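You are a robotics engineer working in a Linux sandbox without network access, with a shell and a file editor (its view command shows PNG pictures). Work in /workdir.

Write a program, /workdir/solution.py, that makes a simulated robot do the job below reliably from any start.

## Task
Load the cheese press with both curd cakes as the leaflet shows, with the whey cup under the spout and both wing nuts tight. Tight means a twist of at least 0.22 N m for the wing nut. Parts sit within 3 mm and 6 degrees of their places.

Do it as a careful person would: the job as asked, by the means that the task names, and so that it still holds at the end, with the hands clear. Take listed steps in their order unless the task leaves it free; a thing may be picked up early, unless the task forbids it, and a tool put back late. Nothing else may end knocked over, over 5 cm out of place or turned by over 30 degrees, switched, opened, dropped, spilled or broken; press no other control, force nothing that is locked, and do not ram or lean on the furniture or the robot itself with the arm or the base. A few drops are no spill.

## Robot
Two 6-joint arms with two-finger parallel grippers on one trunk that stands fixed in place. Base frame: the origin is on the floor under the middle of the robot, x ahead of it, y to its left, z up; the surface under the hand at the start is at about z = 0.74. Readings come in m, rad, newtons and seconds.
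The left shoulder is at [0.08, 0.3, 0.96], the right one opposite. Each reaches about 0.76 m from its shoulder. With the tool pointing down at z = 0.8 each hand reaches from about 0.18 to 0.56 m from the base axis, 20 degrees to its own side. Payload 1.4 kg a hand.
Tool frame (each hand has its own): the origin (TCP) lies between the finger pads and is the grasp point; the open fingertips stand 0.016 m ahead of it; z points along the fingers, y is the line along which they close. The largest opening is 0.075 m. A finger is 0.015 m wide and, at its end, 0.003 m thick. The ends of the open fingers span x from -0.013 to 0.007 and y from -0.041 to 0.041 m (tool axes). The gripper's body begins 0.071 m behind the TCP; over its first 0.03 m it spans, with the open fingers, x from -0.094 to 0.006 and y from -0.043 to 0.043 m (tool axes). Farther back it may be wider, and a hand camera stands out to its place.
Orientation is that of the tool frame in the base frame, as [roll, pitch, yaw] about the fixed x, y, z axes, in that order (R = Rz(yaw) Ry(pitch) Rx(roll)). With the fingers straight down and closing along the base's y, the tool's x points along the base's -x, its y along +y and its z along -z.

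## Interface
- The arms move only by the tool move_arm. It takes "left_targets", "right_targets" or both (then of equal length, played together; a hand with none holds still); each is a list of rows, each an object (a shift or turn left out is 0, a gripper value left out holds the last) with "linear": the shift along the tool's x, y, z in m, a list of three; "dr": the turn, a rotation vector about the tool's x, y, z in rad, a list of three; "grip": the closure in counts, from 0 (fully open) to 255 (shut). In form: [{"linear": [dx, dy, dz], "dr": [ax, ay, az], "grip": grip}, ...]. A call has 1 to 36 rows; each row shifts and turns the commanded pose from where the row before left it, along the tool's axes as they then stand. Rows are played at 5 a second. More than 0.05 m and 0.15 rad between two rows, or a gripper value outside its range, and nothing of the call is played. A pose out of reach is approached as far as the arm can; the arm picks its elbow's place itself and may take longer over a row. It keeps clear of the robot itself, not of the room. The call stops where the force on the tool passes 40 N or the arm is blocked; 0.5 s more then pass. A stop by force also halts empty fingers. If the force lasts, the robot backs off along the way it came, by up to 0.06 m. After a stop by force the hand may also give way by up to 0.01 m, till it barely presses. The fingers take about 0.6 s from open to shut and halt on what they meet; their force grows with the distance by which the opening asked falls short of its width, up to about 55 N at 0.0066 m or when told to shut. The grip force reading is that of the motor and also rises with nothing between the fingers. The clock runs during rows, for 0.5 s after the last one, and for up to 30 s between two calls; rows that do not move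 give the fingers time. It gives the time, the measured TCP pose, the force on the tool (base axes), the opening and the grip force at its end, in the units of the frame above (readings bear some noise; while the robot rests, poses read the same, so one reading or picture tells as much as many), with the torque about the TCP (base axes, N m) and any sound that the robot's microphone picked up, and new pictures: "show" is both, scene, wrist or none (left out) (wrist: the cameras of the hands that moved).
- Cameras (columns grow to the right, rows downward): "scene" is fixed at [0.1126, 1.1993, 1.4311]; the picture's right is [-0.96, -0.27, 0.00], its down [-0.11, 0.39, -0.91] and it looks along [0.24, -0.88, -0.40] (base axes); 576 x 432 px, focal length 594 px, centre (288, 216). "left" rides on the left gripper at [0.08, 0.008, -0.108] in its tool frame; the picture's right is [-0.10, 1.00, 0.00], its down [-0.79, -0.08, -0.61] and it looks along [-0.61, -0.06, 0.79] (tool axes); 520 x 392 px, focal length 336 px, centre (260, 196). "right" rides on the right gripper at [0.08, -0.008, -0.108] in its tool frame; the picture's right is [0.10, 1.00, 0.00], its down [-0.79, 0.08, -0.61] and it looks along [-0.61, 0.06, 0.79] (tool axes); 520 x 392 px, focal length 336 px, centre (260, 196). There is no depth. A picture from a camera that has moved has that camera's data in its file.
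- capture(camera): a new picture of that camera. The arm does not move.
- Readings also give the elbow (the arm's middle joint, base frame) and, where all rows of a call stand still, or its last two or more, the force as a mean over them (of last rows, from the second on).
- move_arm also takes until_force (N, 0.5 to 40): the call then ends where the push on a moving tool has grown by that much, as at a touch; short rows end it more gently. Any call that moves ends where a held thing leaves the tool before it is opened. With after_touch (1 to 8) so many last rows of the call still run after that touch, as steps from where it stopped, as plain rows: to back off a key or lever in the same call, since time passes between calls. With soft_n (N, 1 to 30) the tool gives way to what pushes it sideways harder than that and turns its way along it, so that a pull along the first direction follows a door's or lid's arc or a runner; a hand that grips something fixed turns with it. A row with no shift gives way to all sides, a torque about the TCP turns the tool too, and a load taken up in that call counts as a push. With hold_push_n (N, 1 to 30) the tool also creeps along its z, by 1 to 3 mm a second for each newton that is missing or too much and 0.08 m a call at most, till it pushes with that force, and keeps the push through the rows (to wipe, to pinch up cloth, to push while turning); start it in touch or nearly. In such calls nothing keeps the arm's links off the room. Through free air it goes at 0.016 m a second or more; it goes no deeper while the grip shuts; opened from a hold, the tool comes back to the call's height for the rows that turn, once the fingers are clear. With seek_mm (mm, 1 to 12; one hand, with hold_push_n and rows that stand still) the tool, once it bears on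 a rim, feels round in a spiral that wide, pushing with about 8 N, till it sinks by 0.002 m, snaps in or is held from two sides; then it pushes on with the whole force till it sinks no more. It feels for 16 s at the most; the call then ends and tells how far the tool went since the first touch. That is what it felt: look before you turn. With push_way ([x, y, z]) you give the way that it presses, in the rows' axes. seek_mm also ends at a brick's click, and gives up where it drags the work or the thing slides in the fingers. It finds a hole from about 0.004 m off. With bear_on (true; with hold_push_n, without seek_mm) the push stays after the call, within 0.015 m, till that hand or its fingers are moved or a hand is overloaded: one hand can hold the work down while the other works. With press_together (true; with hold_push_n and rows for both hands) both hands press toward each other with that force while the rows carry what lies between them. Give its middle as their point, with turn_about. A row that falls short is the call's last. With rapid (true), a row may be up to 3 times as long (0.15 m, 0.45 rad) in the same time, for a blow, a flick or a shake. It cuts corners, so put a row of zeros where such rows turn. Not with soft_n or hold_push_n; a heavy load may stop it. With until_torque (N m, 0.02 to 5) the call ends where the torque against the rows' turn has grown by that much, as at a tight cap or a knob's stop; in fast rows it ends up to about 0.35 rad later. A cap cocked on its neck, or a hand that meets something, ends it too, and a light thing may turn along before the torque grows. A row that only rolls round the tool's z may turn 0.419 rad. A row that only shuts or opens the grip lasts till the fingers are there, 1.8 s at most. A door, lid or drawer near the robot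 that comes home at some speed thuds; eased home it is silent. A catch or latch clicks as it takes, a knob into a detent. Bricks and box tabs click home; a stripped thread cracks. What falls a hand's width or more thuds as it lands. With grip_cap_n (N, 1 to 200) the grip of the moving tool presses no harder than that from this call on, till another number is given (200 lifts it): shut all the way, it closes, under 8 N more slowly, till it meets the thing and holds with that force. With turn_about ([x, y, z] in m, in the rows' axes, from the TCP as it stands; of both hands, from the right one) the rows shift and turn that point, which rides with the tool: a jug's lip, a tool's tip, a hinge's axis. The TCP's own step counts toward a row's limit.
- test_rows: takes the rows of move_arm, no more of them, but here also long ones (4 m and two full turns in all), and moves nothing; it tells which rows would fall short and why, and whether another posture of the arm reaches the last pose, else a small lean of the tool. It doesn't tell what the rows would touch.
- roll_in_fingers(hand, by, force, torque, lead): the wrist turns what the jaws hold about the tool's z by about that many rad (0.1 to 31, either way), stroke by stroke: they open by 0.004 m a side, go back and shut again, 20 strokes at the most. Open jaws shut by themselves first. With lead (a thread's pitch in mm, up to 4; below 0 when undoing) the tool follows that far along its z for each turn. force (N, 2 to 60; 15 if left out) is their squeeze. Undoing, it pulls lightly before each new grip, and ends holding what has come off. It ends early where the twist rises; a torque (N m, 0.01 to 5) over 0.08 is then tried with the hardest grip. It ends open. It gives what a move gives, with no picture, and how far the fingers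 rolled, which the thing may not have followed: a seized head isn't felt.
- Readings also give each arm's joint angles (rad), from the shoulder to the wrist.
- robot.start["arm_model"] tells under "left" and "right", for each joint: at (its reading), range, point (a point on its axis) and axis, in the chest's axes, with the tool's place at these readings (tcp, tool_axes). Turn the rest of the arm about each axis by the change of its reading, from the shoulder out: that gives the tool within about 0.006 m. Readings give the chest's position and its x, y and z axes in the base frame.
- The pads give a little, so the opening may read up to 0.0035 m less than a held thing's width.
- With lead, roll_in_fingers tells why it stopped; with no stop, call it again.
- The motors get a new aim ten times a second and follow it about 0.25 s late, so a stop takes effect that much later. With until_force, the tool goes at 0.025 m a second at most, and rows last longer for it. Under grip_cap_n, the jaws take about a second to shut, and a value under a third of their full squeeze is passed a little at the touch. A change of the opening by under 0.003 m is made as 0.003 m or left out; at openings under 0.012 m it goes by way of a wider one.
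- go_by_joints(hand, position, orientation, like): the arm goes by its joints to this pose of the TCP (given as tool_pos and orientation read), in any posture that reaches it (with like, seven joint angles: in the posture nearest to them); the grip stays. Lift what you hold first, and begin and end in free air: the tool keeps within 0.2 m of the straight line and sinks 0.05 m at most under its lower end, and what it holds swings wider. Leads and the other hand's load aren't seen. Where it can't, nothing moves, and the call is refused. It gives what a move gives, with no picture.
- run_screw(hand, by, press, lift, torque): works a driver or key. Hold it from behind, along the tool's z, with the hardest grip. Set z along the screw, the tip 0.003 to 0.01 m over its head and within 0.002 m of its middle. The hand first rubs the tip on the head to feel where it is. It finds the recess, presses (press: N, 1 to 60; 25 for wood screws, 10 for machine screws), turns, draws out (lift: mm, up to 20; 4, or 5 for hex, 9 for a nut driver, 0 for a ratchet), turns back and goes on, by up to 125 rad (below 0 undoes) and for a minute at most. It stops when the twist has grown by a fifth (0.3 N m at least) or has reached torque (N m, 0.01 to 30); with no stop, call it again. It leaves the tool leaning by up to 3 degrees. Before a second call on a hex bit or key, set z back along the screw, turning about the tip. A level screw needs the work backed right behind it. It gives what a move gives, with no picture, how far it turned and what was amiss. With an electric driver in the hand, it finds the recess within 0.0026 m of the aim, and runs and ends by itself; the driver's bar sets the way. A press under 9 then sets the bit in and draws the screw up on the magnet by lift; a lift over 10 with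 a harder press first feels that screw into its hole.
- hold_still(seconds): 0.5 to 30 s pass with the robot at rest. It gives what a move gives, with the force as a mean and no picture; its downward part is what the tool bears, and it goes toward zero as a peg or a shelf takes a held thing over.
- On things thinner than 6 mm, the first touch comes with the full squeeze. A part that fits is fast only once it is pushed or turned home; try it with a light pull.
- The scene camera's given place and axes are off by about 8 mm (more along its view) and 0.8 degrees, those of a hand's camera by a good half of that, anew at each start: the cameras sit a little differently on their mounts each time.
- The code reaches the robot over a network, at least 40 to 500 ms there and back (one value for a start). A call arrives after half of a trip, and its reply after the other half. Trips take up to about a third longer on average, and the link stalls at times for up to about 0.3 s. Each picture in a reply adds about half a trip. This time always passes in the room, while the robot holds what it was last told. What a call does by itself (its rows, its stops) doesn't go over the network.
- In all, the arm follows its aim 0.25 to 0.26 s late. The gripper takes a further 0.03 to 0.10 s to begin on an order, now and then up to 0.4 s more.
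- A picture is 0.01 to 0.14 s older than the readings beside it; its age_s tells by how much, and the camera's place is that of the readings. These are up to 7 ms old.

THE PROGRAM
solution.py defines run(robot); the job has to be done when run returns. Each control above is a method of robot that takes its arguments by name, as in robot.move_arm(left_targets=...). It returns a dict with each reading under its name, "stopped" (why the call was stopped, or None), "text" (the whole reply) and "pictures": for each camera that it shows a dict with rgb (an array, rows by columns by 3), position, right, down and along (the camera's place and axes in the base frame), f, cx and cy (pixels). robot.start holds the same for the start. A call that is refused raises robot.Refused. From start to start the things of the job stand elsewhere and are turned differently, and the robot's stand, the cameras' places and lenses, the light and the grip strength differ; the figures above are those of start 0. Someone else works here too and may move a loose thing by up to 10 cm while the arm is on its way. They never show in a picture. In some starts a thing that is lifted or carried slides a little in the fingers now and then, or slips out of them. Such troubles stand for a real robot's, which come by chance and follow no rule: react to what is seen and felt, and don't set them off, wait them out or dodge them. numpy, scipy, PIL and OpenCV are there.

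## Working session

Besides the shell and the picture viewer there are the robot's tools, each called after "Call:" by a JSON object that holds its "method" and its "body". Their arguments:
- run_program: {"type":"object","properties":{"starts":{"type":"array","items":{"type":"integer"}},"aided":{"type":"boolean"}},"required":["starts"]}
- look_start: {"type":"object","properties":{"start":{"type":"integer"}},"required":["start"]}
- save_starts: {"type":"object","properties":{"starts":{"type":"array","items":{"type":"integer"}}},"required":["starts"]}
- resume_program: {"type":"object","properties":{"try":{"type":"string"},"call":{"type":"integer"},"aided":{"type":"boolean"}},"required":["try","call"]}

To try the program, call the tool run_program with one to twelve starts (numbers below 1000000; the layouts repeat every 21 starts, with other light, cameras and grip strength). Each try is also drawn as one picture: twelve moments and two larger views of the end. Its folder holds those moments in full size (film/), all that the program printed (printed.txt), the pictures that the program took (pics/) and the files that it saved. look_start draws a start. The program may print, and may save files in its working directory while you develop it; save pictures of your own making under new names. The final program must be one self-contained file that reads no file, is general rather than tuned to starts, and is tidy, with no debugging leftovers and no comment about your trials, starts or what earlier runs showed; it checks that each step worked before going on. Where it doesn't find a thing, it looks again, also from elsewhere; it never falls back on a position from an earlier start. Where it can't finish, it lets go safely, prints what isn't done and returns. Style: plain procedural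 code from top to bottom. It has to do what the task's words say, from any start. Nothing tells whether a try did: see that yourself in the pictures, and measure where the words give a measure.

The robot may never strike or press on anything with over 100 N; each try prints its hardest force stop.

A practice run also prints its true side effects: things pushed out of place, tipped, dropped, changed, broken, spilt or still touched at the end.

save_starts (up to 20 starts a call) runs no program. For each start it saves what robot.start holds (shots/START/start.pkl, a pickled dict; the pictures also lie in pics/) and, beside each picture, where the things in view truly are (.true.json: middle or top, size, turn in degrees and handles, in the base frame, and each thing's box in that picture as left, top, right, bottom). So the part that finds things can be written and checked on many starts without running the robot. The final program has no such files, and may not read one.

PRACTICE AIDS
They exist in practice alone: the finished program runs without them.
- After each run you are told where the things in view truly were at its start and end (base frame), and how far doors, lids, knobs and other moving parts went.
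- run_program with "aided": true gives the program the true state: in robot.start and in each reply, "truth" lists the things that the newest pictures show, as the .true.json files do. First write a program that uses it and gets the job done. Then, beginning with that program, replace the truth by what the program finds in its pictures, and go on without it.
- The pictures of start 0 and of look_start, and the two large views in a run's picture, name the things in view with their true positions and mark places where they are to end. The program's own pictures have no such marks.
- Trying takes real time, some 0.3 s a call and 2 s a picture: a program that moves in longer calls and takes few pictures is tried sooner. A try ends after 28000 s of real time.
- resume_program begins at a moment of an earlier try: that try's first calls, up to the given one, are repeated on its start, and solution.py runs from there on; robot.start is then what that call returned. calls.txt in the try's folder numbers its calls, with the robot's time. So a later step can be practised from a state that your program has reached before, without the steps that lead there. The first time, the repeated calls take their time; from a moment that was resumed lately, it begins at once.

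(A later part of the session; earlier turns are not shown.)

View /workdir/m.png

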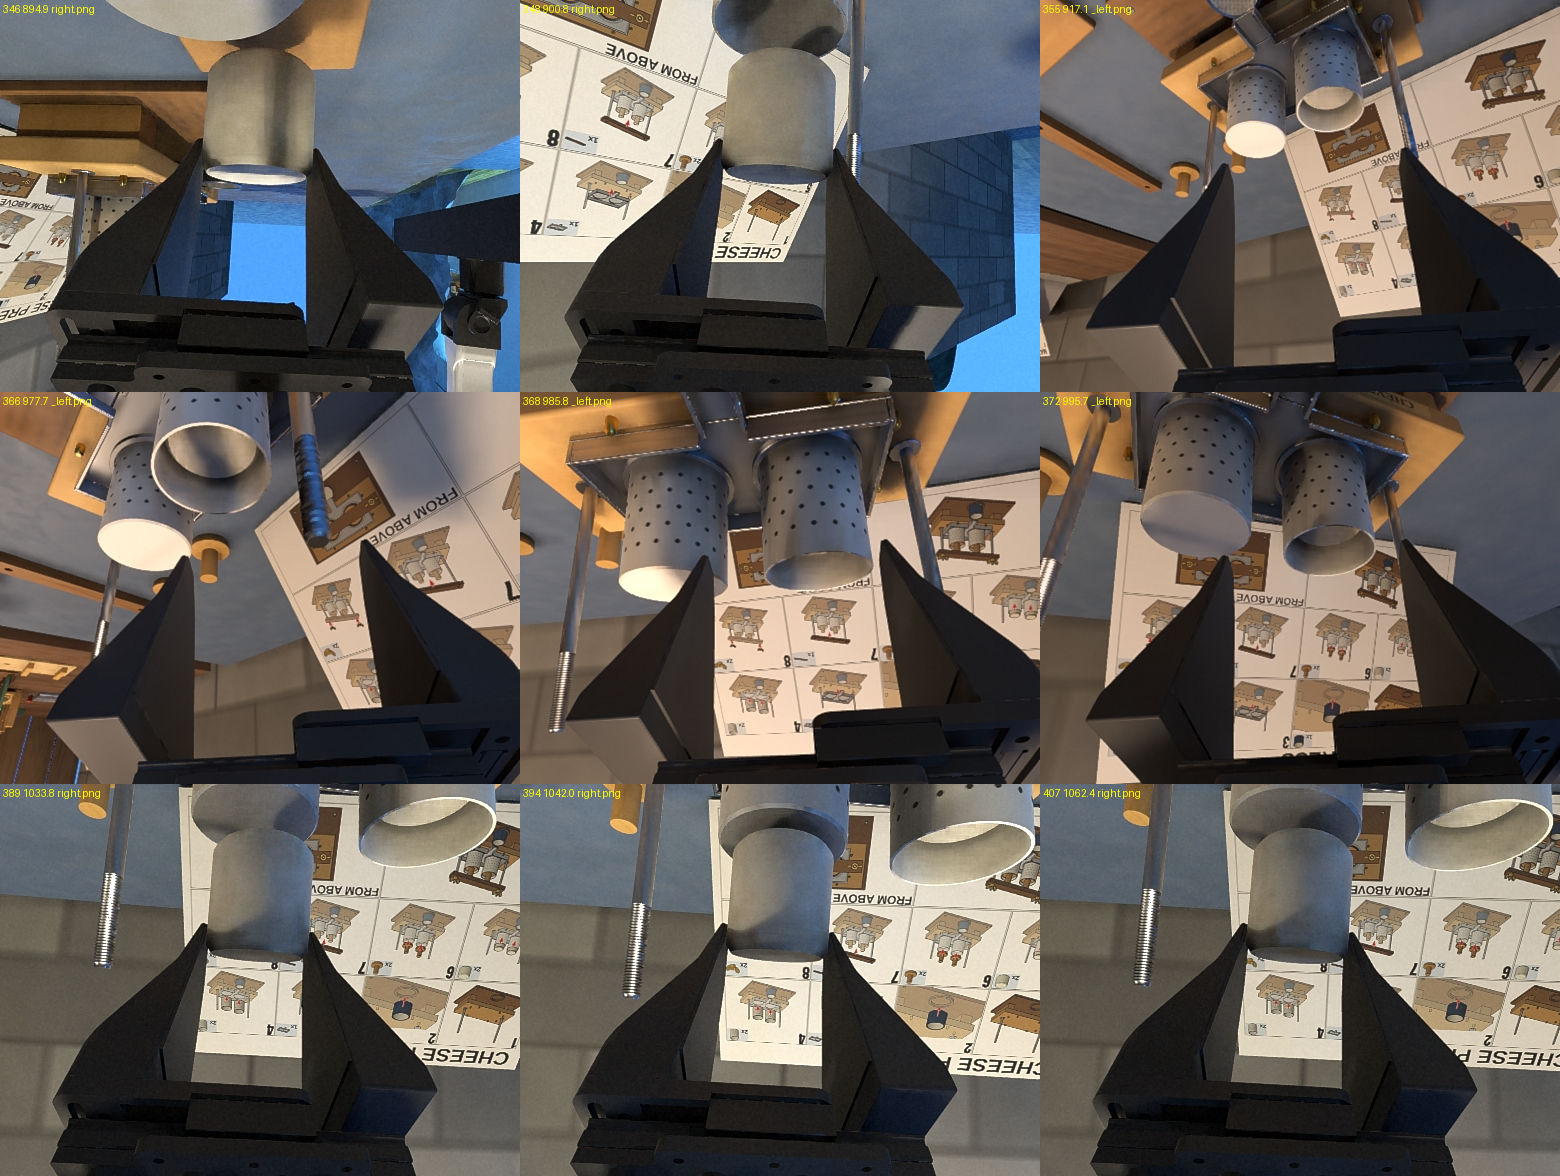

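```bash
cd /workdir && cat dev/src/20_shapes.py dev/src/25_parts.py dev/src/40_vision.py
```

```text
# ---------------------------------------------------------------- solid models

def block(corners, lines=()):
    """A convex solid, with the polylines of it that show in pictures."""
    corners = np.array(corners, float)
    hull = ConvexHull(corners)
    return Record(planes=np.unique(hull.equations.round(6), axis=0), faces=corners[hull.simplices],
                  lines=[np.array(line, float) for line in lines])


def box(x0, x1, y0, y1, z0, z1, shows='tsb'):
    """Shows its top, side and bottom edges as the letters say."""
    ring = [(x0, y0), (x1, y0), (x1, y1), (x0, y1), (x0, y0)]
    top, bottom = [(x, y, z1) for x, y in ring], [(x, y, z0) for x, y in ring]
    lines = [top] * ('t' in shows) + [bottom] * ('b' in shows)
    return block(top + bottom, lines + list(zip(top[1:], bottom[1:])) * ('s' in shows))


def polar(x, y, radius, z, angle):
    return np.c_[x + radius * np.cos(angle), y + radius * np.sin(angle), z + 0 * angle]


def circle(x, y, radius, z, count=48):
    return polar(x, y, radius, z, np.linspace(0, 2 * np.pi, count + 1))


def tube(x, y, inner, outer, z0, z1, shows='tsb', profile=None):
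    """An upright tube; besides the letters of a box, i is its inner rim and f its inner foot.
    Its side may show as a turned profile of (radius, height)."""
    profile = np.array(profile or [(outer, z0), (outer, z1)])
    rims = dict(t=profile[-1], b=profile[0], i=(inner, z1), f=(inner, z0))
    return Record(size=(x, y, inner, outer, z0, z1), sides=[(x, y, profile)] * ('s' in shows),
                  lines=[circle(x, y, *rims[key]) for key in shows if key in rims])


def along_lines(lines, step):
    """Evenly spaced points on polylines, and the directions there."""
    points, ways = [np.zeros((0, 3))], [np.zeros((0, 3))]
    for line in lines:
        legs = np.diff(line, axis=0)
        ends = np.r_[0, np.cumsum(norm(legs, axis=1))]
        count = max(1, round(ends[-1] / step))
        at = (np.arange(count) + 0.5) * ends[-1] / count
        leg = np.searchsorted(ends, at) - 1
        points.append(line[leg] + unit(legs[leg]) * (at - ends[leg])[:, None])
        ways.append(unit(legs[leg]))
    return np.vstack(points), np.vstack(ways)


def skin_of(solid, step):
    """Points that cover the outside of a solid."""
    if hasattr(solid, 'size'):
        x, y, _, outer, z0, z1 = solid.size
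        return np.vstack([circle(x, y, outer, z, int(6.3 * outer / step) + 4)
                          for z in np.linspace(z0, z1, int((z1 - z0) / step) + 2)])
    count = int(np.ptp(solid.faces, axis=1).max() / step) + 2
    mix = np.array([(a, b, count - a - b) for a in range(count + 1) for b in range(count + 1 - a)])
    points = (mix @ solid.faces / count).reshape(-1, 3)
    points = points[np.unique(np.round(points / step), axis=0, return_index=True)[1]]
    return np.vstack([points, np.unique(solid.faces.reshape(-1, 3), axis=0)])


def model(*solids, step=0.009, gleam=0.0):
    blocks = [s.planes for s in solids if hasattr(s, 'planes')]
    most = max([len(planes) for planes in blocks], default=1)
    points, ways = along_lines([line for s in solids for line in s.lines], 0.001)
    skin = np.vstack([skin_of(s, step) for s in solids])
    return Record(
        planes=np.array([np.resize(planes, (most, 4)) for planes in blocks]).reshape(-1, most, 4),
        tubes=np.array([s.size for s in solids if hasattr(s, 'size')]).reshape(-1, 6),
        sides=[side for s in solids for side in getattr(s, 'sides', ())],
        points=points, ways=ways, skin=skin, low=skin.min(0), high=skin.max(0),
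        middle=(skin.min(0) + skin.max(0)) / 2, gleam=gleam, squeeze=np.eye(3))


def squeezed(shape, along, ratio):
    return Record(**{**vars(shape), 'squeeze': np.eye(3) - (1 - ratio) * np.outer(along, along)})


def outline(shape, eye):
    """Edge points and their directions, with the sides of round solids as the eye sees them."""
    lines, eye = [], eye @ inv(shape.squeeze)
    for x, y, profile in shape.sides:
        toward, away = np.arctan2(eye[1] - y, eye[0] - x), np.hypot(eye[0] - x, eye[1] - y)
        (radius, z), (out, up) = profile[:-1].T, np.diff(profile, axis=0).T
        spread = np.arccos(np.clip((radius + out / (up + 1e-9) * (eye[2] - z)) / away, -1, 1))
        for s in SIDES:
            lines += [polar(x, y, *profile[k:k + 2].T, toward + s * spread[k]) for k in np.flatnonzero(np.sin(spread) > 0.01)]
            lines += [polar(x, y, *profile[k + 1], toward + s * np.linspace(*spread[k:k + 2], 16))
                      for k in np.flatnonzero(np.diff(spread))]
    points, ways = along_lines(lines, 0.001)
    return np.vstack([shape.points, points]) @ shape.squeeze, np.vstack([shape.ways, ways]) @ shape.squeeze


def covered(shape, points, eye, grow):
    """Which points the shape, grown a little, hides from the eye."""
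    points, ray = points @ inv(shape.squeeze), (eye - points) @ inv(shape.squeeze)
    normals, level = shape.planes[..., :3], shape.planes[..., 3] - grow
    rate = np.tensordot(ray, normals, (1, 2)) + 1e-12
    cut = -(np.tensordot(points, normals, (1, 2)) + level) / rate
    inside = np.where(rate > 0, cut, 1).min(2, initial=1) - np.where(rate < 0, cut, 0).max(2, initial=0)

    x, y, inner, outer, z0, z1 = shape.tubes.T
    ends = (np.stack([z0 - grow, z1 + grow])[:, None] - points[:, 2:]) / (ray[:, 2:] + 1e-12)
    first, last = np.maximum(ends.min(0), 0), np.minimum(ends.max(0), 1)
    dx, dy = points[:, :1] - x, points[:, 1:2] - y
    flat = ray[:, :1] ** 2 + ray[:, 1:2] ** 2 + 1e-12
    nearest = -(dx * ray[:, :1] + dy * ray[:, 1:2]) / flat
    chords = []
    for radius in (outer + grow, np.maximum(inner - grow, 0) * (inner > 0)):
        half = np.sqrt(np.maximum(nearest ** 2 - (dx ** 2 + dy ** 2 - radius ** 2) / flat, 0))
        chords.append(np.maximum(np.minimum(last, nearest + half) - np.maximum(first, nearest - half), 0))
    return np.hstack([inside, chords[0] - chords[1]]).max(1) * norm(ray, axis=1) > 0.0003


def distance(shape, points):
    """Distance of points from the shape; negative inside."""
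    to_blocks = (np.tensordot(points, shape.planes[..., :3], (1, 2)) + shape.planes[..., 3]).max(2)
    x, y, inner, outer, z0, z1 = shape.tubes.T
    radius = np.hypot(points[:, :1] - x, points[:, 1:2] - y)
    side = np.maximum(radius - outer, np.where(inner > 0, inner - radius, -1))
    end = np.maximum(z0 - points[:, 2:], points[:, 2:] - z1)
    to_tubes = np.where(np.minimum(side, end) > 0, np.hypot(side, end), np.maximum(side, end))
    return np.hstack([to_blocks, to_tubes]).min(1)


# ---------------------------------------------------------------- the parts and the hand

PLATE = 0.010
BED = 0.062
ROD_Y = 0.100
ROD_TOP = 0.210
CUP_X = -0.0893
MOULD_Y = 0.040
SIDES = (1, -1)

PRESS = model(
    box(-0.124, 0.0623, -0.1343, 0.1343, 0.002, PLATE, 'tb'),
    box(-0.058, 0.058, -0.1245, 0.1245, 0.0434, BED),
    tube(CUP_X, 0, 0.0254, 0.0309, PLATE, 0.0165, 'tbif'),
    *[box(-0.05, 0.05, s * 0.1 - 0.015, s * 0.1 + 0.015, PLATE, 0.0434, '') for s in SIDES],
    *[tube(0, s * ROD_Y, 0, 0.00385, BED, ROD_TOP, 'ts') for s in SIDES],
    *[tube(0, s * ROD_Y, 0, 0.0089, BED, 0.064, 't') for s in SIDES],
    *[tube(a * x, s * y, 0, 0.0026, BED, 0.0696, 'sb')
      for a in SIDES for s in SIDES for x, y in ((0.0491, 0.055), (0.0278, 0.0873))])

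PAN = model(
    box(-0.0437, 0.0437, -0.0825, 0.0825, 0, 0.0037, 't'),
    box(0.0416, 0.0437, -0.0825, 0.0825, 0.0037, 0.0175, 't'),
    box(-0.0749, -0.0437, -0.0116, 0.0116, 0, 0.0037, 't'),
    *[box(-0.0437, 0.0437, s * 0.0804, s * 0.0825, 0.0037, 0.0175, 't') for s in SIDES],
    *[box(-0.0437, -0.0416, s * 0.0123, s * 0.0825, 0.0037, 0.0175, 't') for s in SIDES],
    *[box(-0.0749, -0.0437, s * 0.0095, s * 0.0116, 0.0037, 0.0119, 't') for s in SIDES],
    *[tube(0, s * MOULD_Y, 0.0306, 0.0334, 0.0037, 0.0079, 'tif') for s in SIDES], gleam=0.55)

WING = np.array([(8, 2.8), (15.8, 5.5), (21.8, 14.4), (20.2, 21.2), (18.1, 22.1), (11.2, 20.1), (8, 12)]) / 1000
WINGS = [[[(s * x, y, z) for x, z in WING] for y in (-0.0019, 0.0019)] for s in SIDES]
CAKE = [(0, 0), (0.0225, 0), (0.0247, 0.0014), (0.0255, 0.004), (0.0255, 0.041), (0.0248, 0.0434), (0.0229, 0.0452), (0, 0.0452)]

SHAPES = dict(
    press=PRESS,
    pan=PAN,
    cup=model(tube(0, 0, 0.0215, 0.0245, 0.0015, 0.044, 'tsbi'), tube(0, 0, 0, 0.023, 0, 0.002, '')),
    mould=model(tube(0, 0, 0.0281, 0.0296, 0, 0.070, 'tsbi'), tube(0, 0, 0, 0.0281, 0, 0.0035, '')),
    board=model(box(-0.085, 0.085, -0.045, 0.045, 0, 0.012)),
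    cake=model(tube(0, 0, 0, 0.0255, 0.004, 0.041, 's', CAKE), tube(0, 0, 0, 0.0225, 0, 0.045, '')),
    follower=model(tube(0, 0, 0, 0.026, 0.001, 0.0118), tube(0, 0, 0, 0.011, 0.0142, 0.054),
                   tube(0, 0, 0, 0.0105, 0, 0.014, '')),
    bar=model(box(-0.12, 0.12, -0.016, 0.016, 0, 0.016),
              *[tube(s * ROD_Y, 0, 0, 0.0048, 0.0159, 0.016, 't') for s in SIDES]),
    nut=model(tube(0, 0, 0.004, 0.00885, 0, 0.0122, 'tsbi'), *[block(np.vstack(faces), faces) for faces in WINGS]))

WEIGHTS = dict(cup=1.1, pan=2.5, mould=0.4, cake=0.9, follower=0.3, bar=0.8, nut=0.3)

# A finger as (x, y, z) from its gripping face: its thick straight back and its thin slanted edge.
FINGER_BACK = np.array([(6.5, 2.6, 15.5), (6.7, 3.0, 11.5), (6.7, 4.3, 6.5), (6.7, 6.2, -3.5),
                        (6.7, 7.8, -14.5), (6.7, 12.5, -24), (6.7, 15.5, -32.5),
                        (6.7, 18.4, -39.5), (6.7, 21.3, -45.5), (6.7, 24.7, -53.5)]) / 1000
FINGER_EDGE = np.array([(6.5, 0.2, 15.8), (-3, 0.2, 15.5), (-6.1, 0.1, 13.5), (-8.8, 0.1, 10.2),
                        (-14.6, 0, 4.5), (-19.5, 0.3, -1.8), (-25, 0.7, -7.5), (-32.4, 1, -16),
                        (-40, 1.5, -24.2), (-50, 2.2, -34.5)]) / 1000
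FINGER_TIP = np.vstack([FINGER_BACK[:5], FINGER_EDGE[:8], [(0.0067, 0, -0.016), (-0.0324, 0.004, -0.016)]])
FINGER_ROOT = np.vstack([FINGER_BACK[4:], FINGER_EDGE[7:], [(0.0067, 0, -0.016), (0.0067, 0.002, -0.066),
                         (0.0067, 0.025, -0.066), (-0.088, 0.003, -0.066), (-0.088, 0.015, -0.066)]])
FINGERS = [model(block(FINGER_TIP * (1, s, 1), [FINGER_EDGE * (1, s, 1), FINGER_BACK * (1, s, 1)]),
                 block(FINGER_ROOT * (1, s, 1)), step=0.007) for s in SIDES]
PALM = model(box(-0.094, 0.006, -0.048, 0.048, -0.101, -0.064, ''),
             tube(-0.044, 0, 0, 0.032, -0.2, -0.101, ''),
             box(-0.145, -0.075, -0.032, 0.032, -0.205, -0.135, ''), step=0.018)
CAMERA = model(box(0.068, 0.108, -0.024, 0.024, -0.138, -0.098, ''),
               box(-0.015, 0.07, -0.01, 0.01, -0.132, -0.112, ''), step=0.014)


# ---------------------------------------------------------------- fitting models to pictures

MISFIT = np.diag(np.square([0.00015] * 3 + [0.001] * 3))
SLIPPED = np.array([0.004, 0.0005, 0.004, 0.03, 0.1, 0.03])
NUDGED = np.array([0.005, 0.005, 0, 0, 0, 0.08])
WAYS = 8
SWELL = 0.8  # pixels by which blur may widen or narrow a whole outline


def as_bytes(shares):
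    return np.round(255 * np.array(shares)).astype(np.uint8)


def make_view(arm, picture):
    """A picture with maps of its edges in eight directions: sharp, wider and widest."""
    rgb = np.asarray(picture['rgb'], np.float32)
    soft = cv2.GaussianBlur(rgb, (0, 0), 0.9)
    gain = 17.5 / (45 + cv2.blur(rgb.mean(2), (7, 7)))[..., None]
    gx, gy = gain * cv2.Sobel(soft, -1, 1, 0), gain * cv2.Sobel(soft, -1, 0, 1)
    xx, xy, yy = [(a * b).sum(2) for a, b in ((gx, gx), (gx, gy), (gy, gy))]
    maps = [[], [], []]
    for angle in np.arange(WAYS) * np.pi / WAYS:
        lead = float(np.cos(2 * angle)) * (xx - yy) + float(2 * np.sin(2 * angle)) * xy
        edge = np.maximum(lead / np.sqrt(xx + yy + 4) - 0.5, 0)
        edge /= edge + 5
        for level, size in zip(maps, (1, 3, 7)):
            level.append(cv2.GaussianBlur(cv2.dilate(edge, np.ones((size, size))), (0, 0), 0.3 + 0.35 * size))
    warm = np.clip((np.log((soft[..., 0] + 8) / (soft[..., 2] + 8)) - 0.15) / 0.25, 0, 1)
    white = np.clip((soft.min(2) / np.percentile(soft.min(2), 70) - 1) / 0.5, 0, 1) * (1 - warm)
    return Record(arm=arm, q=arm.q, opening=arm.opening, image=cv2.GaussianBlur(rgb, (0, 0), 0.6),
                  maps=as_bytes(maps), colours=dict(warm=as_bytes(warm), cold=as_bytes(1 - warm), white=as_bytes(white)),
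                  focal=picture['f'], centre=np.array([picture['cx'], picture['cy']]) - 0.5,
                  size=np.array(rgb.shape[1::-1]))


def camera_of(view):
    return chain(view.arm, view.q + joint_errors(view.arm, view.q))[0] @ mount_of(view.arm)


def project(view, points):
    return view.focal * points[..., :2] / np.maximum(points[..., 2:], 0.02) + view.centre


def in_picture(view, pixels, border):
    return ((pixels > border) & (pixels < view.size - 1 - border)).all(-1)


def image_edges(view, seen, points, ways):
    """Pixels and normals of edge points, and how the pixels move with the pose."""
    nudges = np.eye(6)[:, None] * 1e-6
    pixels = project(view, carry(seen, points))
    tangent = unit(project(view, carry(seen, points + 1e-5 * ways)) - pixels)
    moved = project(view, carry(seen, points + nudges[..., :3] + np.cross(nudges[..., 3:], points)))
    return pixels, tangent[:, ::-1] * (-1, 1), np.moveaxis(moved - pixels, 0, 2) / 1e-6


def blockers(view, apart_from, fresh=True):
    """All solids that may hide something, in the camera's frame, with a margin for each."""
    from_base = inv(camera_of(view))
    found = [(t.shape, from_base @ place_of(t), 0.0005) for t in world.things if t is not apart_from and not t.lost]
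    for arm in world.arms:
        if arm is view.arm:
            found += [(shape, inv(mount_of(arm)) @ at, 0.001) for shape, at in hand_parts(view.opening)[:3]]
        elif fresh:
            found += [(shape, from_base @ tool_of(arm) @ at, 0.003) for shape, at in hand_parts(arm.opening)]
    return found


def visible_edges(view, shape, seen, others, whole=False):
    """Edge points of a shape that show in the view, or would in a boundless one, a few pixels apart."""
    eye = inv(seen)[:3, 3]
    points, ways = outline(shape, eye)
    ahead = carry(seen, points)
    pixels = project(view, ahead)
    length = norm(project(view, carry(seen, points + 0.001 * ways)) - pixels, axis=1)
    keep = np.diff(np.floor(np.cumsum(length) / 4), prepend=0) > 0
    keep &= whole | (ahead[:, 2] > 0.04) & in_picture(view, pixels, 4)
    keep[keep] = ~covered(shape, points[keep], eye, -0.0001)
    for other, at, margin in others:
        keep[keep] = ~covered(other, carry(inv(at), ahead[keep]), inv(at)[:3, 3], margin)
    return points[keep], ways[keep]


def way_index(normals):
    return np.round(np.arctan2(normals[:, 1], normals[:, 0]) * WAYS / np.pi).astype(int) % WAYS


def edge_worth(pixels, normals):
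    """Edges that lie on top of each other in the picture count only once."""
    one, other = np.nonzero(cdist(pixels, pixels) < 8)
    apart = pixels[one] - pixels[other]
    across = (apart * normals[one]).sum(1)
    return np.minimum(1.6 / np.bincount(one, np.exp(-across ** 2 / 4 - (apart ** 2).sum(1) / 12.5)), 1)


def search_pose(view, pixels, normals, rates, worth, prior):
    """Coarse fit: draw poses from the prior and close in on those whose edges meet the picture's."""
    chosen = np.searchsorted(np.cumsum(worth), np.linspace(0, 0.999 * worth.sum(), min(len(pixels), 160)))
    pixels, way, rates = pixels[chosen], way_index(normals[chosen]), rates[chosen]
    values, vectors = np.linalg.eigh(prior)
    rates = rates @ (vectors * np.sqrt(np.maximum(values, 0)))
    random = np.random.default_rng(0)
    draws = 1.3 * random.normal(size=(2500, 6))
    for _ in range(6):
        scatter = np.sqrt(np.mean(np.var(draws[:100] @ rates.reshape(-1, 6).T, axis=0)))
        at = np.clip(np.round(pixels + np.tensordot(draws, rates, (1, 2))), 0, view.size - 1).astype(int)
        score = view.maps[int(scatter > 2.5) + int(scatter > 7), way, at[..., 1], at[..., 0]].mean(1) / 255
        best = draws[np.argsort(0.004 * (draws ** 2).sum(1) - score)[:30]]
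        draws = np.vstack([best[random.integers(0, 30, 700)], best])
        draws[:700] += 0.6 * random.normal(size=(700, 30)) @ (best - best.mean(0)) / np.sqrt(30)
    return vectors * np.sqrt(np.maximum(values, 0)) @ best[:5].mean(0)


def find_edges(view, pixels, normals, reach, gleam):
    """How far along its normal each point is from an edge, and how clear that edge is.
    On gleaming parts, thin bright lines count as edges too."""
    steps = np.arange(-reach - 2, reach + 2.1, 0.5)
    strip = 0
    for aside in (-1.3, 0, 1.3):
        at = pixels[:, None] + steps[:, None] * normals[:, None] + aside * normals[:, None, ::-1] * (1, -1)
        strip = strip + cv2.remap(view.image, at.astype(np.float32), None, cv2.INTER_CUBIC,
                                  borderMode=cv2.BORDER_REPLICATE) / 3
    ridge = np.maximum(2 * strip[:, 2:-2] - strip[:, 4:] - strip[:, :-4], 0)
    slope = np.hypot(norm(strip[:, 3:-1] - strip[:, 1:-3], axis=2), gleam * norm(ridge, axis=2))
    slope *= 140 / (45 + strip.mean((1, 2)))[:, None]
    before, here, after = slope[:, :-2], slope[:, 1:-1], slope[:, 2:]
    clear = np.where((here >= before) & (here > after) & (here > 3), here / (here + 12), 0)
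    offset = steps[3:-3] + 0.25 * (before - after) / np.minimum(before - 2 * here + after, -1e-6)
    best = (clear * np.exp(-2 * (steps[3:-3] / reach) ** 2)).argmax(1)[:, None]
    offset, clear = [np.take_along_axis(a, best, 1)[:, 0] for a in (offset, clear)]
    return np.where(clear > 0, offset, 0), clear


def fit_edges(view, shape, seen, prior, others, edges=None):
    """Fit the pose of a shape, or of given edges, in the camera's frame; None if too little is in view."""
    def posed(x):
        return seen @ frame(x[:3], x[3:])

    x = np.zeros(6)
    for stage, reach in enumerate((0, 4, 3, 2.5, 2, 2)):
        if stage in (0, 1, 3):
            points, ways = edges or visible_edges(view, shape, posed(x), others)
            if len(points) < 12:
                return None
        pixels, normals, rates = image_edges(view, posed(x), points, ways)
        across = np.einsum('ni,nij->nj', normals, rates)
        if stage in (0, 1, 3):
            worth = edge_worth(pixels, normals)
        if stage == 0:
            if np.mean(across @ prior * across) * 6 > 1.5:
                x = search_pose(view, pixels, normals, rates, worth, prior)
            continue
        offset, clear = find_edges(view, pixels, normals, reach, shape.gleam)
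        wanted, miss = offset + across @ x, offset
        outward = np.sign(((pixels - pixels.mean(0)) * normals).sum(1))
        for _ in range(4):
            weight = worth * clear / (1 + (miss * 4 / reach) ** 2) ** 2
            swell = weight * outward / (weight.sum() + SWELL ** -2)
            weighted = across.T * weight - np.outer(across.T * weight @ outward, swell)
            info, pull = weighted @ across, weighted @ wanted
            x = prior @ np.linalg.solve(np.eye(6) + info @ prior, pull)
            miss = wanted - across @ x
            miss -= outward * (swell @ miss)
    return Record(info=info, pull=pull, x=x, pose=posed(x), count=worth.sum(),
                  share=np.average(np.minimum(2 * clear, 1) * (np.abs(miss) < 1), weights=worth),
                  surprise=np.sqrt(max(x @ (pull - info @ x), 0)))


def camera_twists(arm, seen, twists):
    """How the pose of something in a camera's frame changes with each unknown."""
    camera = adjoint(inv(mount_of(arm))) @ tool_twists(arm)
    camera[:, arm.index[MOUNT]] += np.eye(6)
    return twists - adjoint(inv(seen)) @ camera


def learn(fit, twists, misfit=MISFIT):
    """Kalman update from a fit."""
    spread = twists @ world.cov
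    gain = spread.T @ inv(np.eye(6) + fit.info @ (spread @ twists.T + misfit))
    world.cov -= gain @ fit.info @ spread
    world.cov = (world.cov + world.cov.T) / 2
    correct(gain @ fit.pull)


def align(view):
    """Fit the press and all that sits on it as one body, which shows if the arm is farther off than usual.
    False if they are in view and do not fit."""
    press, from_base = world.press, inv(camera_of(view))
    points, ways = [], []
    for thing in [press] + [thing for thing in world.things if thing.done and thing.kind != 'nut']:
        edges = visible_edges(view, thing.shape, from_base @ thing.pose, blockers(view, thing))
        points.append(carry(inv(press.pose) @ thing.pose, edges[0]))
        ways.append(edges[1] @ (inv(press.pose) @ thing.pose)[:3, :3].T)
    edges = np.vstack(points), np.vstack(ways)
    if len(edges[0]) < 80:
        return True
    seen, play = from_base @ press.pose, view.arm.index[PLAY]
    twists = camera_twists(view.arm, seen, thing_twists(press))
    prior, wider = twists @ world.cov @ twists.T + MISFIT, twists[:, play] * PLAY_SPREAD
    fits = {more: fit_edges(view, press.shape, seen, prior + more * wider @ wider.T, [], edges) for more in (0, 3, 16)}
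    more = max(fits, key=lambda more: fits[more].share - 0.018 * np.sqrt(more) - 0.02 * max(fits[more].surprise, 3))
    if fits[more].share < 0.55 or fits[more].surprise > 4:
        return False
    world.cov[play, play] += more * PLAY_SPREAD ** 2
    learn(fits[more], twists, 4 * MISFIT)
    return True


def measure(view, thing, least=0.65, heeded=False):
    """Update the filter from one thing in a view; gives the share of its edges that was found.
    A heeded thing that fits badly where it should be is tried again as if it had shifted."""
    seen = inv(camera_of(view)) @ place_of(thing)
    twists = camera_twists(view.arm, seen, thing_twists(thing))
    prior, others = twists @ world.cov @ twists.T + MISFIT, blockers(view, thing)
    fit = fit_edges(view, thing.shape, seen, prior, others)
    if fit is None:
        return None
    if heeded and thing.kind != 'press' and fit.count > 30:
        spread, axes = (SLIPPED, inv(thing.pose)) if thing.holder else (NUDGED, frame(turn=-turn_of(thing.pose)))
        moves = adjoint(axes) * spread
        again = fit_edges(view, thing.shape, seen, prior + moves @ moves.T, others) if fit.share < 0.7 else None
        if again and again.share > max(least + 0.08, fit.share + 0.15):
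            loosen(thing, spread, axes)
            fit = again
        elif fit.surprise > 4 and fit.share > least + 0.05:
            loosen(thing, spread / 4, axes)
            fit.surprise /= 2
    if fit.share < least or fit.surprise > (6 if heeded else 4):
        return 0.0 if fit.count > 30 and fit.share < 0.5 else None
    learn(fit, twists)
    return fit.share


def measure_fingers(view):
    """The camera's mount follows from where the open fingers show."""
    arm = view.arm
    lines = [line * (1, s, 1) + (0, s * view.opening / 2, 0) for s in SIDES for line in (FINGER_EDGE[1:], FINGER_BACK)]
    shape = model(block(np.eye(4, 3) * 0.001, lines))
    seen = inv(mount_of(arm))
    twists = camera_twists(arm, seen, tool_twists(arm))
    fit = fit_edges(view, shape, seen, twists @ world.cov @ twists.T + MISFIT, [])
    if fit is None or fit.share < 0.45:
        return False
    learn(fit, twists)
    return True
```

```bash
cd /workdir && cat dev/src/45_search.py dev/src/47_fallen.py dev/src/60_look.py
```

```text
# ---------------------------------------------------------------- searching the table

CELL = 0.003
PLAN = np.stack(np.meshgrid(np.arange(0.15, 0.78, CELL), np.arange(-0.7, 0.7, CELL), indexing='ij'), -1)


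def rectangle(x, y, z):
    return np.array([(x, y, z), (-x, y, z), (-x, -y, z), (x, -y, z), (x, y, z)])


def pattern(lines, colour, spots, period=0.0):
    """What marks a part from above: level edges, spots of a colour, and its turn of symmetry."""
    points, ways = along_lines(lines, sum(norm(np.diff(line, axis=0), axis=1).sum() for line in lines) / 48)
    return Record(points=points, ways=ways, colour=colour, spots=np.array(spots, float), period=period)


PATTERNS = dict(
    press=pattern([rectangle(0.058, 0.1245, BED), rectangle(0.124, 0.1343, PLATE)[1:3],
                   circle(CUP_X, 0, 0.028, 0.0165)], 'warm', rectangle(0.04, 0.08, BED), np.pi / 2),
    board=pattern([rectangle(0.085, 0.045, 0.012)], 'warm', rectangle(0.078, 0.038, 0.012), np.pi),
    cake=pattern([circle(0, 0, 0.0245, 0.044)], 'white', circle(0, 0, 0.016, 0.045, 6)),
    mould=pattern([circle(0, 0, 0.0285, 0.070)], 'cold', circle(0, 0, 0.02, 0.070, 6)),
    follower=pattern([circle(0, 0, 0.026, 0.0115), circle(0, 0, 0.011, 0.054)], 'warm',
                     np.vstack([circle(0, 0, 0.02, 0.0115, 5), circle(0, 0, 0.006, 0.054, 3)])),
    bar=pattern([rectangle(0.12, 0.016, 0.016)], 'warm', [(x, 0.008, 0.016) for x in np.linspace(-0.113, 0.113, 7)], np.pi),
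    pan=pattern([rectangle(0.0422, 0.0815, 0.018), *[circle(0, s * MOULD_Y, 0.032, 0.005) for s in SIDES],
                 *[np.array([(-0.074, s * 0.01, 0.011), (-0.043, s * 0.01, 0.011)]) for s in SIDES]],
                'cold', rectangle(0.03, 0.06, 0.005), 2 * np.pi),
    cup=pattern([circle(0, 0, 0.0215, 0.044)], 'cold', circle(0, 0, 0.014, 0.044, 6)),
    nut=pattern([circle(0, 0, 0.009, 0.012), rectangle(0.02, 0.002, 0.018)], 'warm',
                [(x, 0, 0.012) for x in (-0.016, -0.009, 0.009, 0.016)], np.pi))
STANDING = np.array([0.004, 0.004, 0.0001, 0.0005, 0.0005, 0.06])
ROUGH = np.array([0.004, 0.004, 0.002, 0.008, 0.008, 0.04])


def plan_layers(views, height, colour):
    """Edges in eight directions and a colour, as the views show them on a level plane."""
    sums = np.zeros((WAYS + 2, *PLAN.shape[:2]), np.float32)
    cells = np.dstack([PLAN, np.full(PLAN.shape[:2], height)])
    for view in views:
        ahead = carry(inv(camera_of(view)), cells)
        pixels = project(view, ahead)
        shown = (ahead[..., 2] > 0.06) & in_picture(view, pixels, 3) & (ahead[..., 2] < 0.6)
        for shape, at in hand_parts(view.opening)[:3]:
            to_part = inv(at) @ mount_of(view.arm)
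            low = shown & (pixels[..., 1] > 0.28 * view.size[1])
            shown[low] = ~covered(shape, carry(to_part, ahead[low]), to_part[:3, 3], 0.0015)
        column, row = np.round(pixels[shown]).astype(int).T
        by_x, by_y = [rate[shown] for rate in np.gradient(pixels, axis=(0, 1))]
        weight = np.minimum(np.abs(by_x[:, 0] * by_y[:, 1] - by_x[:, 1] * by_y[:, 0]) / 10, 1)
        for way, angle in enumerate(np.arange(WAYS) * np.pi / WAYS):
            tangent = by_x * np.cos(angle) + by_y * np.sin(angle)
            sums[way][shown] += weight / 255 * view.maps[1, way_index(tangent[:, ::-1] * (-1, 1)), row, column]
        sums[WAYS][shown] += weight / 255 * view.colours[colour][row, column]
        sums[-1][shown] += weight
    sums[:WAYS] += 0.005
    sums[WAYS] += 0.02
    return np.pad(sums[:-1] / (sums[-1] + 0.04), ((0, 0), (64, 64), (64, 64)))


def likely_places(views, kind, floor, allowed):
    """The places where the pattern of a part matches best."""
    marks = PATTERNS[kind]
    layers = {z: plan_layers(views, floor + z, marks.colour)
              for z in set(np.r_[marks.points[:, 2], marks.spots[:, 2]].round(4))}

    def mean_at(points, channels):
        total = 0
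        for (i, j), z, channel in zip(np.round(points[:, :2] / CELL).astype(int) + 64, points[:, 2].round(4), channels):
            total = total + layers[z][channel, i:i + PLAN.shape[0], j:j + PLAN.shape[1]]
        return total / len(points)

    count = int(marks.period * norm(marks.points[:, :2], axis=1).max() / 0.005) + 1
    yaws = (np.arange(count) - count // 2) * marks.period / count
    best, best_yaw = np.zeros(PLAN.shape[:2]), np.zeros(PLAN.shape[:2])
    for yaw in yaws:
        turned = upright(0, 0, 0, yaw)
        score = (mean_at(carry(turned, marks.points), way_index(carry(turned, marks.ways)))
                 * mean_at(carry(turned, marks.spots), [WAYS] * len(marks.spots)) * allowed)
        best_yaw[score > best] = yaw
        best = np.maximum(best, score)
    places = []
    for _ in range(7):
        cell = np.unravel_index(best.argmax(), best.shape)
        if best[cell] > 0.06:
            places.append((best[cell], upright(*PLAN[cell], floor, best_yaw[cell])))
        best[norm(PLAN - PLAN[cell], axis=2) < 0.012] = 0
    return places


def judge_place(views, kind, pose, spread, apart_from):
    """Fit the whole model at a likely place; gives how well it matches and the better pose."""
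    prior, fits = np.diag(np.square(spread)), []
    for view in sorted(views, key=lambda view: norm(camera_of(view)[:3, 3] - pose[:3, 3])):
        seen = inv(camera_of(view)) @ pose
        if seen[2, 3] > 0.05 and len(fits) < 4:
            fit = fit_edges(view, SHAPES[kind], seen, prior, blockers(view, apart_from, False))
            if fit:
                fits.append((fit, camera_of(view) @ fit.pose))
    if not fits:
        return 0.0, pose
    weights = np.array([fit.count for fit, _ in fits])
    share = weights @ [fit.share for fit, _ in fits] / (weights.sum() + 12)
    return share, max(fits, key=lambda pair: pair[0].count * pair[0].share)[1]


def search(views, kind, floor=TABLE, within=2.0, slack=1.0, apart_from=None):
    """Places of a kind of part where nothing else is known to stand, the clearest first.
    A thing that is missed is sought within some way of where it was."""
    allowed = np.ones(PLAN.shape[:2], np.float32)
    if apart_from:
        allowed *= norm(PLAN - place_of(apart_from)[:2, 3], axis=2) < within
    cells = np.c_[PLAN.reshape(-1, 2), np.full(allowed.size, floor + 0.004)]
    for thing in known_things(apart_from):
        local, margin = carry(inv(thing.pose), cells), (0.006, 0.006, 0)
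        inside = ((local > thing.shape.low - margin) & (local < thing.shape.high + margin)).all(1)
        allowed[inside.reshape(allowed.shape)] = 0
    found = []
    for score, pose in likely_places(views, kind, floor, allowed):
        share, pose = judge_place(views, kind, pose, slack * ROUGH, apart_from)
        found.append(Record(share=share, pose=upright(*pose[:2, 3], floor, yaw_of(pose)), score=score * share))
    return sorted(found, key=lambda place: -place.score)


# ---------------------------------------------------------------- searching for what has fallen

TUMBLED = np.array([0.003, 0.003, 0.003, 0.1, 0.1, 0.1])
ON_SIDE = dict(cup=90, mould=90, cake=90, follower=110, nut=125)  # tilts, in degrees
TILE = 44


def attitudes(kind):
    """The ways in which a dropped part may come to rest, with its middle at the origin."""
    shape = SHAPES[kind]
    if kind in ON_SIDE:
        tilts = [(angle, 0, 0) for angle in sorted({0, 22, 44, 66, 90, ON_SIDE[kind], 180 * (kind != 'cake')})]
    else:
        tilts = [(0, angle, 0) for angle in (0, 8, 16, 26)]
    yaws = np.linspace(0, 2 * np.pi, int(650 * np.max(shape.high - shape.middle)) + 4, endpoint=False)
    return [upright(0, 0, 0, yaw) @ frame(turn=np.radians(tilt)) @ frame(-shape.middle) for tilt in tilts
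            for yaw in (yaws if PATTERNS[kind].period or tilt[0] % 180 else [0])]


def cells_of(points):
    """Indices of the cells of the plan under some points."""
    cells = np.round((points[..., :2] - PLAN[0, 0]) / CELL).astype(int)
    return tuple(np.moveaxis(np.clip(cells, 0, np.subtract(PLAN.shape[:2], 1)), -1, 0))


def relief(apart_from):
    """How high the table, or what stands on it, reaches in each cell of the plan: as it is, and with hollows filled."""
    heights = np.full(PLAN.shape[:2], TABLE, np.float32)
    for thing in known_things(apart_from):
        points = carry(thing.pose, np.vstack([thing.shape.skin, thing.shape.points]))
        np.maximum.at(heights, cells_of(points), points[:, 2])
    heights[heights > TABLE + ROD_TOP - 0.01] = TABLE
    return [cv2.morphologyEx(heights, cv2.MORPH_CLOSE, cv2.getStructuringElement(cv2.MORPH_ELLIPSE, (size, size)))
            for size in (5, 21)]


def unexplained(view, apart_from):
    """The edges of a view, less clutter and less those of known things, and where the hand leaves it free."""
    known = np.zeros(view.maps.shape[1:], np.uint8)
    for thing in known_things(apart_from):
        seen = inv(camera_of(view)) @ thing.pose
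        points, ways = visible_edges(view, thing.shape, seen, blockers(view, thing, False))
        pixels, normals, _ = image_edges(view, seen, points, ways)
        known[(way_index(normals), *np.round(pixels).astype(int).T[::-1])] = 1
    known = [cv2.dilate(layer, np.ones((9, 9))) for layer in known | np.roll(known, 1, 0) | np.roll(known, -1, 0)]
    edges = view.maps[1] / np.float32(255)
    edges = (edges - 0.7 * np.roll(edges, WAYS // 2, 0)) * (1 - np.array(known))
    free = np.pad(np.ones(view.size[::-1] - 2, np.uint8), 1)
    for shape, at in hand_parts(view.opening)[:3]:
        corners = project(view, carry(inv(mount_of(view.arm)) @ at, shape.skin))
        cv2.fillConvexPoly(free, cv2.convexHull(corners.astype(np.int32)), 0)
    return Record(view=view, from_base=inv(camera_of(view)), free=cv2.erode(free, np.ones((7, 7))),
                  edges=np.array([cv2.GaussianBlur(cv2.dilate(layer, np.ones((3, 3))), (0, 0), 1.3) for layer in edges]))


def pixels_at(scan, points):
    """Rows and columns at which points of the base frame show."""
    pixels = np.clip(np.round(project(scan.view, carry(scan.from_base, points))), 0, scan.view.size - 1)
    return tuple(np.moveaxis(pixels.astype(int), -1, 0)[::-1])


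def match_tile(cells, heights, filled, attitude, thing, scans):
    """Drop a thing in one attitude on some cells; gives the pose that the pictures bear out best."""
    skin = carry(attitude, thing.shape.skin[::len(thing.shape.skin) // 150 + 1])
    level = (heights[cells_of(cells[:, None] + skin[:, :2])] - skin[:, 2]).max(1)
    places = np.vstack([np.c_[cells, level - sunk][level - sunk + skin[:, 2].min() > TABLE - 0.001]
                        for sunk in (0, 0.006, 0.012)])
    middle, matched, tinted, count = shifted(attitude, np.median(places, axis=0)), 0, 0, 25
    for scan in scans:
        points, ways = visible_edges(scan.view, thing.shape, scan.from_base @ middle, [], whole=True)
        points, ways = [a[np.linspace(0, len(a) - 1, 48).astype(int)] for a in (points, ways)]
        way = way_index(image_edges(scan.view, scan.from_base @ middle, points, ways)[1])
        outer, inner = [places[:, None] + size * carry(attitude, points) for size in (1, 0.6)]
        at = pixels_at(scan, outer)
        shown = scan.free[at] * (outer[..., 2] > filled[cells_of(outer)] - 0.003)
        matched += (scan.edges[(way, *at)] * shown).sum(1)
        tinted += (scan.view.colours[PATTERNS[thing.kind].colour][pixels_at(scan, inner)] / 255 * shown).sum(1)
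        count = count + shown.sum(1)
    score = matched / count * (0.3 + tinted / count)
    return score.max(), shifted(attitude, places[score.argmax()])


def within_reach(points):
    return cdist(points[:, :2], [arm.base[:2] for arm in world.arms]).min(1) < 0.65


def gap_to_others(thing, pose):
    points = carry(pose, thing.shape.skin)
    return min(distance(other.shape, carry(inv(other.pose), points)).min() for other in known_things(thing))


def can_rest(thing, pose):
    """Whether a thing could stay in a pose within reach: against others, or else flat on the table."""
    gap, height = gap_to_others(thing, pose), carry(pose, thing.shape.skin)[:, 2].min() - TABLE
    flat = np.abs(np.degrees(tilt_of(pose)) - (0, 90, ON_SIDE.get(thing.kind, 0), 180)).min() < 12 and height < 0.007
    return min(gap, height) > -0.007 and (flat or gap < 0.005) and within_reach(pose[None, :3, 3])[0]


def weigh_pose(views, thing, pose):
    """Fit one pose to the nearest views; its evidence is how many more edges match than would by chance."""
    views = sorted(views, key=lambda view: norm(camera_of(view)[:3, 3] - pose[:3, 3]))
    for spread in (TUMBLED, TUMBLED / 2):
        prior, evidence, used = np.diag(np.square(spread)), 0, 0
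        for view in views:
            seen = inv(camera_of(view)) @ pose
            fit = used < 4 and fit_edges(view, thing.shape, seen, prior + 16 * MISFIT, blockers(view, thing, False))
            if fit:
                evidence, used = evidence + fit.count * (fit.share - 0.48), used + 1
            if fit and fit.share > 0.45:
                gain = prior @ inv(np.eye(6) + fit.info @ (prior + 16 * MISFIT))
                prior, pose = prior - gain @ fit.info @ prior, pose @ frame(*(gain @ fit.pull).reshape(2, 3))
    return Record(evidence=evidence if evidence < 0 or can_rest(thing, pose) else evidence / 3, pose=pose)


def search_fallen(views, thing, likely):
    """Poses for a thing that may lie anyhow on the table, on other things or at some likely places; the best first."""
    (heights, filled), scans, found = relief(thing), [unexplained(view, thing) for view in views], []
    for i, j in np.ndindex(PLAN.shape[0] // TILE + 1, PLAN.shape[1] // TILE + 1):
        cells = PLAN[i * TILE:(i + 1) * TILE:2, j * TILE:(j + 1) * TILE:2].reshape(-1, 2)
        cells = cells[within_reach(cells)]
        points = np.c_[cells, filled[cells_of(cells)] + 0.01]
        worth = [scan.free[pixels_at(scan, points)] @ np.clip(1.4 - 2 * norm(carry(scan.from_base, points), axis=1), 0, 1)
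                 for scan in scans]
        best = [scans[k] for k in np.argsort(worth)[::-1][:3] if worth[k] > 40]
        if best:
            matches = [match_tile(cells, heights, filled, attitude, thing, best) for attitude in attitudes(thing.kind)]
            found += sorted(matches, key=lambda match: -match[0])[:16]
    starts = likely + [pose for _, pose in sorted(found, key=lambda match: -match[0])[:48]]
    places, random = [Record(evidence=0, pose=thing.pose)], np.random.default_rng(0)
    middle = frame(thing.shape.middle)
    for _ in range(4):
        places = sorted(places + [weigh_pose(views, thing, pose) for pose in starts], key=lambda place: -place.evidence)
        starts = [place.pose @ middle @ frame(*random.normal(0, TUMBLED * (1, 1, 1, 2, 2, 2)).reshape(2, 3)) @ inv(middle)
                  for place in places[:4] * 4]
    return places


def search_fingers(view, thing):
    """Find a held thing that has swivelled between the pads."""
    arm, spread = thing.holder, np.r_[0.003, 0.003, 0.003, 0.06, 0.06, 0.06]
    poses = [frame(PAD, (0, angle, 0)) @ frame(-PAD) @ thing.pose for angle in np.arange(-1.65, 1.7, 0.15)]
    fits = [fit_edges(view, thing.shape, inv(mount_of(arm)) @ pose, np.diag(spread ** 2), blockers(view, thing))
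            for pose in poses]
    best = max(filter(None, fits), key=lambda fit: fit.count * (fit.share - 0.48), default=None)
    if best and best.share > 0.6:
        reset_thing(thing, mount_of(arm) @ best.pose, spread / 2, arm)
        measure(view, thing, 0.5)


# ---------------------------------------------------------------- looking

PRESS_VIEWS = ((0.72, 0.40, 1.00, -0.45, 0.25), (0.62, 0.36, 0.98, 0.0, 0.15), (0.25, 0.40, 0.99, 0.75, 0.35),
               (0.75, 0.42, 0.96, -0.55, 0.7), (0.45, 0.37, 0.95, 0.1, 0.65, 0.3))
TABLE_VIEWS = ((0.30, 0.24, 0.99, 0.0, 0.0), (0.15, 0.44, 0.97, -0.1, 0.2), (-0.25, 0.44, 0.97, 0.0, 0.2),
               (-0.45, 0.27, 0.98, 0.0, 0.0), (-0.05, 0.33, 0.98, 0.0, 0.05))
SIDE_VIEWS = ((0.1, 0.26, 1.0, 1.2, 0.0), (0.1, 0.26, 1.0, -1.2, 0.0))
REST = (-0.05, 0.30, 0.98, 0.0, 0.3)
PARTS = dict(board=1, cake=2, mould=2, follower=2, bar=1, pan=1, cup=1, nut=2)


def take_view(arm):
    return make_view(arm, world.robot.capture(camera=arm.name)['pictures'][arm.name])


def steady_view(arm):
    """A view that is aligned to the press.  If it does not fit, the arm gets time to come to rest."""
    view = take_view(arm)
    if not align(view):
        take_reading(world.robot.hold_still(seconds=1.5))
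        view = take_view(arm)
        align(view)
    return view


def look(arm, *heeded):
    """Measure all that the hand's camera shows, and note how clearly each thing is seen."""
    view = steady_view(arm)
    first = [thing for thing in world.things if thing is world.press or thing.holder or thing in heeded]
    for thing in first:
        thing.share = measure(view, thing, 0.5, True)
    for thing in world.things:
        if thing not in first:
            thing.share = measure(view, thing)
    return view


def sight(arm, thing, *heeded):
    view = look(arm, thing, *heeded)
    thing.lost = not thing.share and not thing.holder
    if not thing.share:
        raise Trouble(f'the {thing.kind} is not where it was')
    return view


def around_shoulder(arm, bearing, reach, height, turn, lean, spin=0.0):
    """A tool pose by its place from the shoulder; angles count toward the robot's middle."""
    heading = -arm.side * bearing
    position = (arm.base[0] + reach * np.cos(heading), arm.base[1] + reach * np.sin(heading), height)
    return leaning(position, heading - arm.side * turn, lean, arm.side * spin)


def rest(arm):
    pose = around_shoulder(arm, *REST)
    if norm((pose - tool_of(arm))[:3, 3]) > 0.03:
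        travel(arm, pose)


def survey(stations, aside=0.0):
    """Take pictures of the table from high up; the fingers and the press in them calibrate the arms."""
    views = []
    for arm in world.arms:
        for bearing, *station in stations:
            follow(arm, solve_joints(arm, around_shoulder(arm, bearing + aside, *station))[0])
            views.append(take_view(arm))
            measure_fingers(views[-1])
            for place in [] if world.press else search(views[-1:], 'press', slack=4):
                if place.share > 0.65 and not world.press:
                    world.press = add_thing('press', place.pose, STANDING * (6, 6, 1, 1, 1, 1))
            if world.press:
                measure(views[-1], world.press)
        follow(arm, solve_joints(arm, around_shoulder(arm, *REST))[0])
    return views


def floors_for(kind):
    return (TABLE + SHAPES['board'].high[2], TABLE) if kind == 'cake' else (TABLE,)


def find_parts():
    for arm in world.arms:
        measure_fingers(take_view(arm))
        slide(arm, (REST[2] - tool_of(arm)[2, 3]) * UP, 0.025)
    for aside in (0, -0.14, -0.07):
        views = survey(PRESS_VIEWS + TABLE_VIEWS, aside)
        for kind, count in PARTS.items():
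            for floor in floors_for(kind):
                for place in search(views, kind, floor) if world.press and len(all_of(kind)) < count else []:
                    new = all(norm((place.pose - twin.pose)[:2, 3]) > 0.03 for twin in all_of(kind))
                    if new and len(all_of(kind)) < count and place.share > (0.45 if kind == 'board' else 0.58):
                        add_thing(kind, place.pose, STANDING)
        missing = [kind for kind, count in PARTS.items() if len(all_of(kind)) < count and kind != 'board']
        if not missing:
            return
    raise Trouble('not found: ' + ', '.join(missing))


def overlook(arm, point, aside, away):
    """A tool pose from which the camera shows a point over the fingertips, from about so far away."""
    heading = np.arctan2(*(point - arm.base)[1::-1]) + aside
    return reachable(arm, [leaning(point, heading, lean) @ frame((away + more) * np.array([0.38, 0, -0.925]) - arm.mount[:3, 3])
                           for more in (0, 0.04, 0.08, 0.14) for lean in (0.05, 0.25, 0.45, 0.6)])


def spot(thing, views, within, least):
    """Search views for a thing that is not where it was."""
    places = [place for floor in floors_for(thing.kind) for place in search(views, thing.kind, floor, within, apart_from=thing)]
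    best = max([place for place in places if place.share > least], key=lambda place: place.score, default=None)
    if best:
        reset_thing(thing, best.pose, STANDING)
        thing.lost = False
    return best is not None


def look_over(thing, point, aside, away, views):
    """Add a view of a point, if an arm gets there, and follow up neighbours that have been pushed."""
    arm = world.arms[int(point[1] < 0)]
    rest(other_than(arm))
    if arm.opening < OPEN - 0.004:
        set_grip(arm, OPEN)
    try:
        travel(arm, overlook(arm, point, aside, away))
    except Trouble:
        return False
    views.append(look(arm, thing))
    for other in loose_things():
        if other is not thing and other.share == 0:
            other.lost = not spot(other, views, 0.2, 0.7)
    return True


def confirm(thing, pose, views):
    """Look closely, from several sides, at a pose in which a thing seems to lie."""
    before, shares = thing.pose, []
    reset_thing(thing, pose, TUMBLED)
    thing.lost = False
    for aside in (0.4, -0.4, 0.9, -0.9, 0):
        if len(shares) < 2 and look_over(thing, middle_of(thing), aside, 0.2, views) and thing.share is not None:
            shares.append(thing.share)
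    thing.lost = max(shares, default=0) < 0.65 or min(shares) < 0.5 or not can_rest(thing, thing.pose)
    if thing.lost:
        reset_thing(thing, before, STANDING)
    return not thing.lost


def stands_free(thing):
    return gap_to_others(thing, shifted(thing.pose, 0.004 * UP)) > 0.002


def spot_fallen(thing, views):
    """Search views for a thing that may have toppled, or dropped onto the press."""
    likely = [place.pose for floor in floors_for(thing.kind) for place in search(views, thing.kind, floor, apart_from=thing)[:2]]
    for seat in open_seats(thing.kind).values():
        likely.append(over_seat(seat, 0))
        if seat.base.kind == 'mould':
            likely += [shifted(attitude, over_seat(seat, seat.mouth + thing.shape.middle[2] / 2)[:3, 3])
                       for attitude in attitudes(thing.kind) if tilt_of(attitude) < 1.2]
    places = search_fallen(views, thing, likely)
    for _ in range(3):
        if places[0].evidence > 12 and confirm(thing, places[0].pose, views):
            return True
        others = [place for place in places if norm((place.pose - places[0].pose)[:3, 3]) > 0.02]
        places = [weigh_pose(views, thing, place.pose) for place in places[:12] + others[:12]]
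        places.sort(key=lambda place: -place.evidence)
    return False


def find_again(thing):
    """Look for a thing over its last place and the way it came, then around these, then all over the table."""
    last, first, views = thing.pose[:3, 3], thing.source, []
    middle, heights = (last + first) / 2, relief(thing)[1]
    stations = [(last, 0), (middle, 0.8), (first, -0.8), (last + (0.12, 0, 0), -0.3), (middle + (-0.1, 0, 0), 0.3),
                (middle + (0, 0.13, 0), 0.9), (middle + (0, -0.13, 0), -0.9)]
    for count, (point, aside) in enumerate(stations):
        if look_over(thing, np.r_[point[:2], heights[cells_of(point)]], aside, 0.3 + 0.01 * count, views):
            seen = (thing.share or 0) > 0.7 or spot(thing, views, norm((last - first)[:2]) + 0.16 + 0.04 * count, 0.64)
            thing.lost = not seen
            if seen and (stands_free(thing) or confirm(thing, thing.pose, views)):
                return
        if count in (2, 6) and views and spot_fallen(thing, views):
            return
    for arm in world.arms:
        rest(arm)
    views += survey(PRESS_VIEWS + TABLE_VIEWS + SIDE_VIEWS)
    if not spot(thing, views, 2.0, 0.6) and not spot_fallen(thing, views):
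        raise Trouble(f'the {thing.kind} cannot be found')
```

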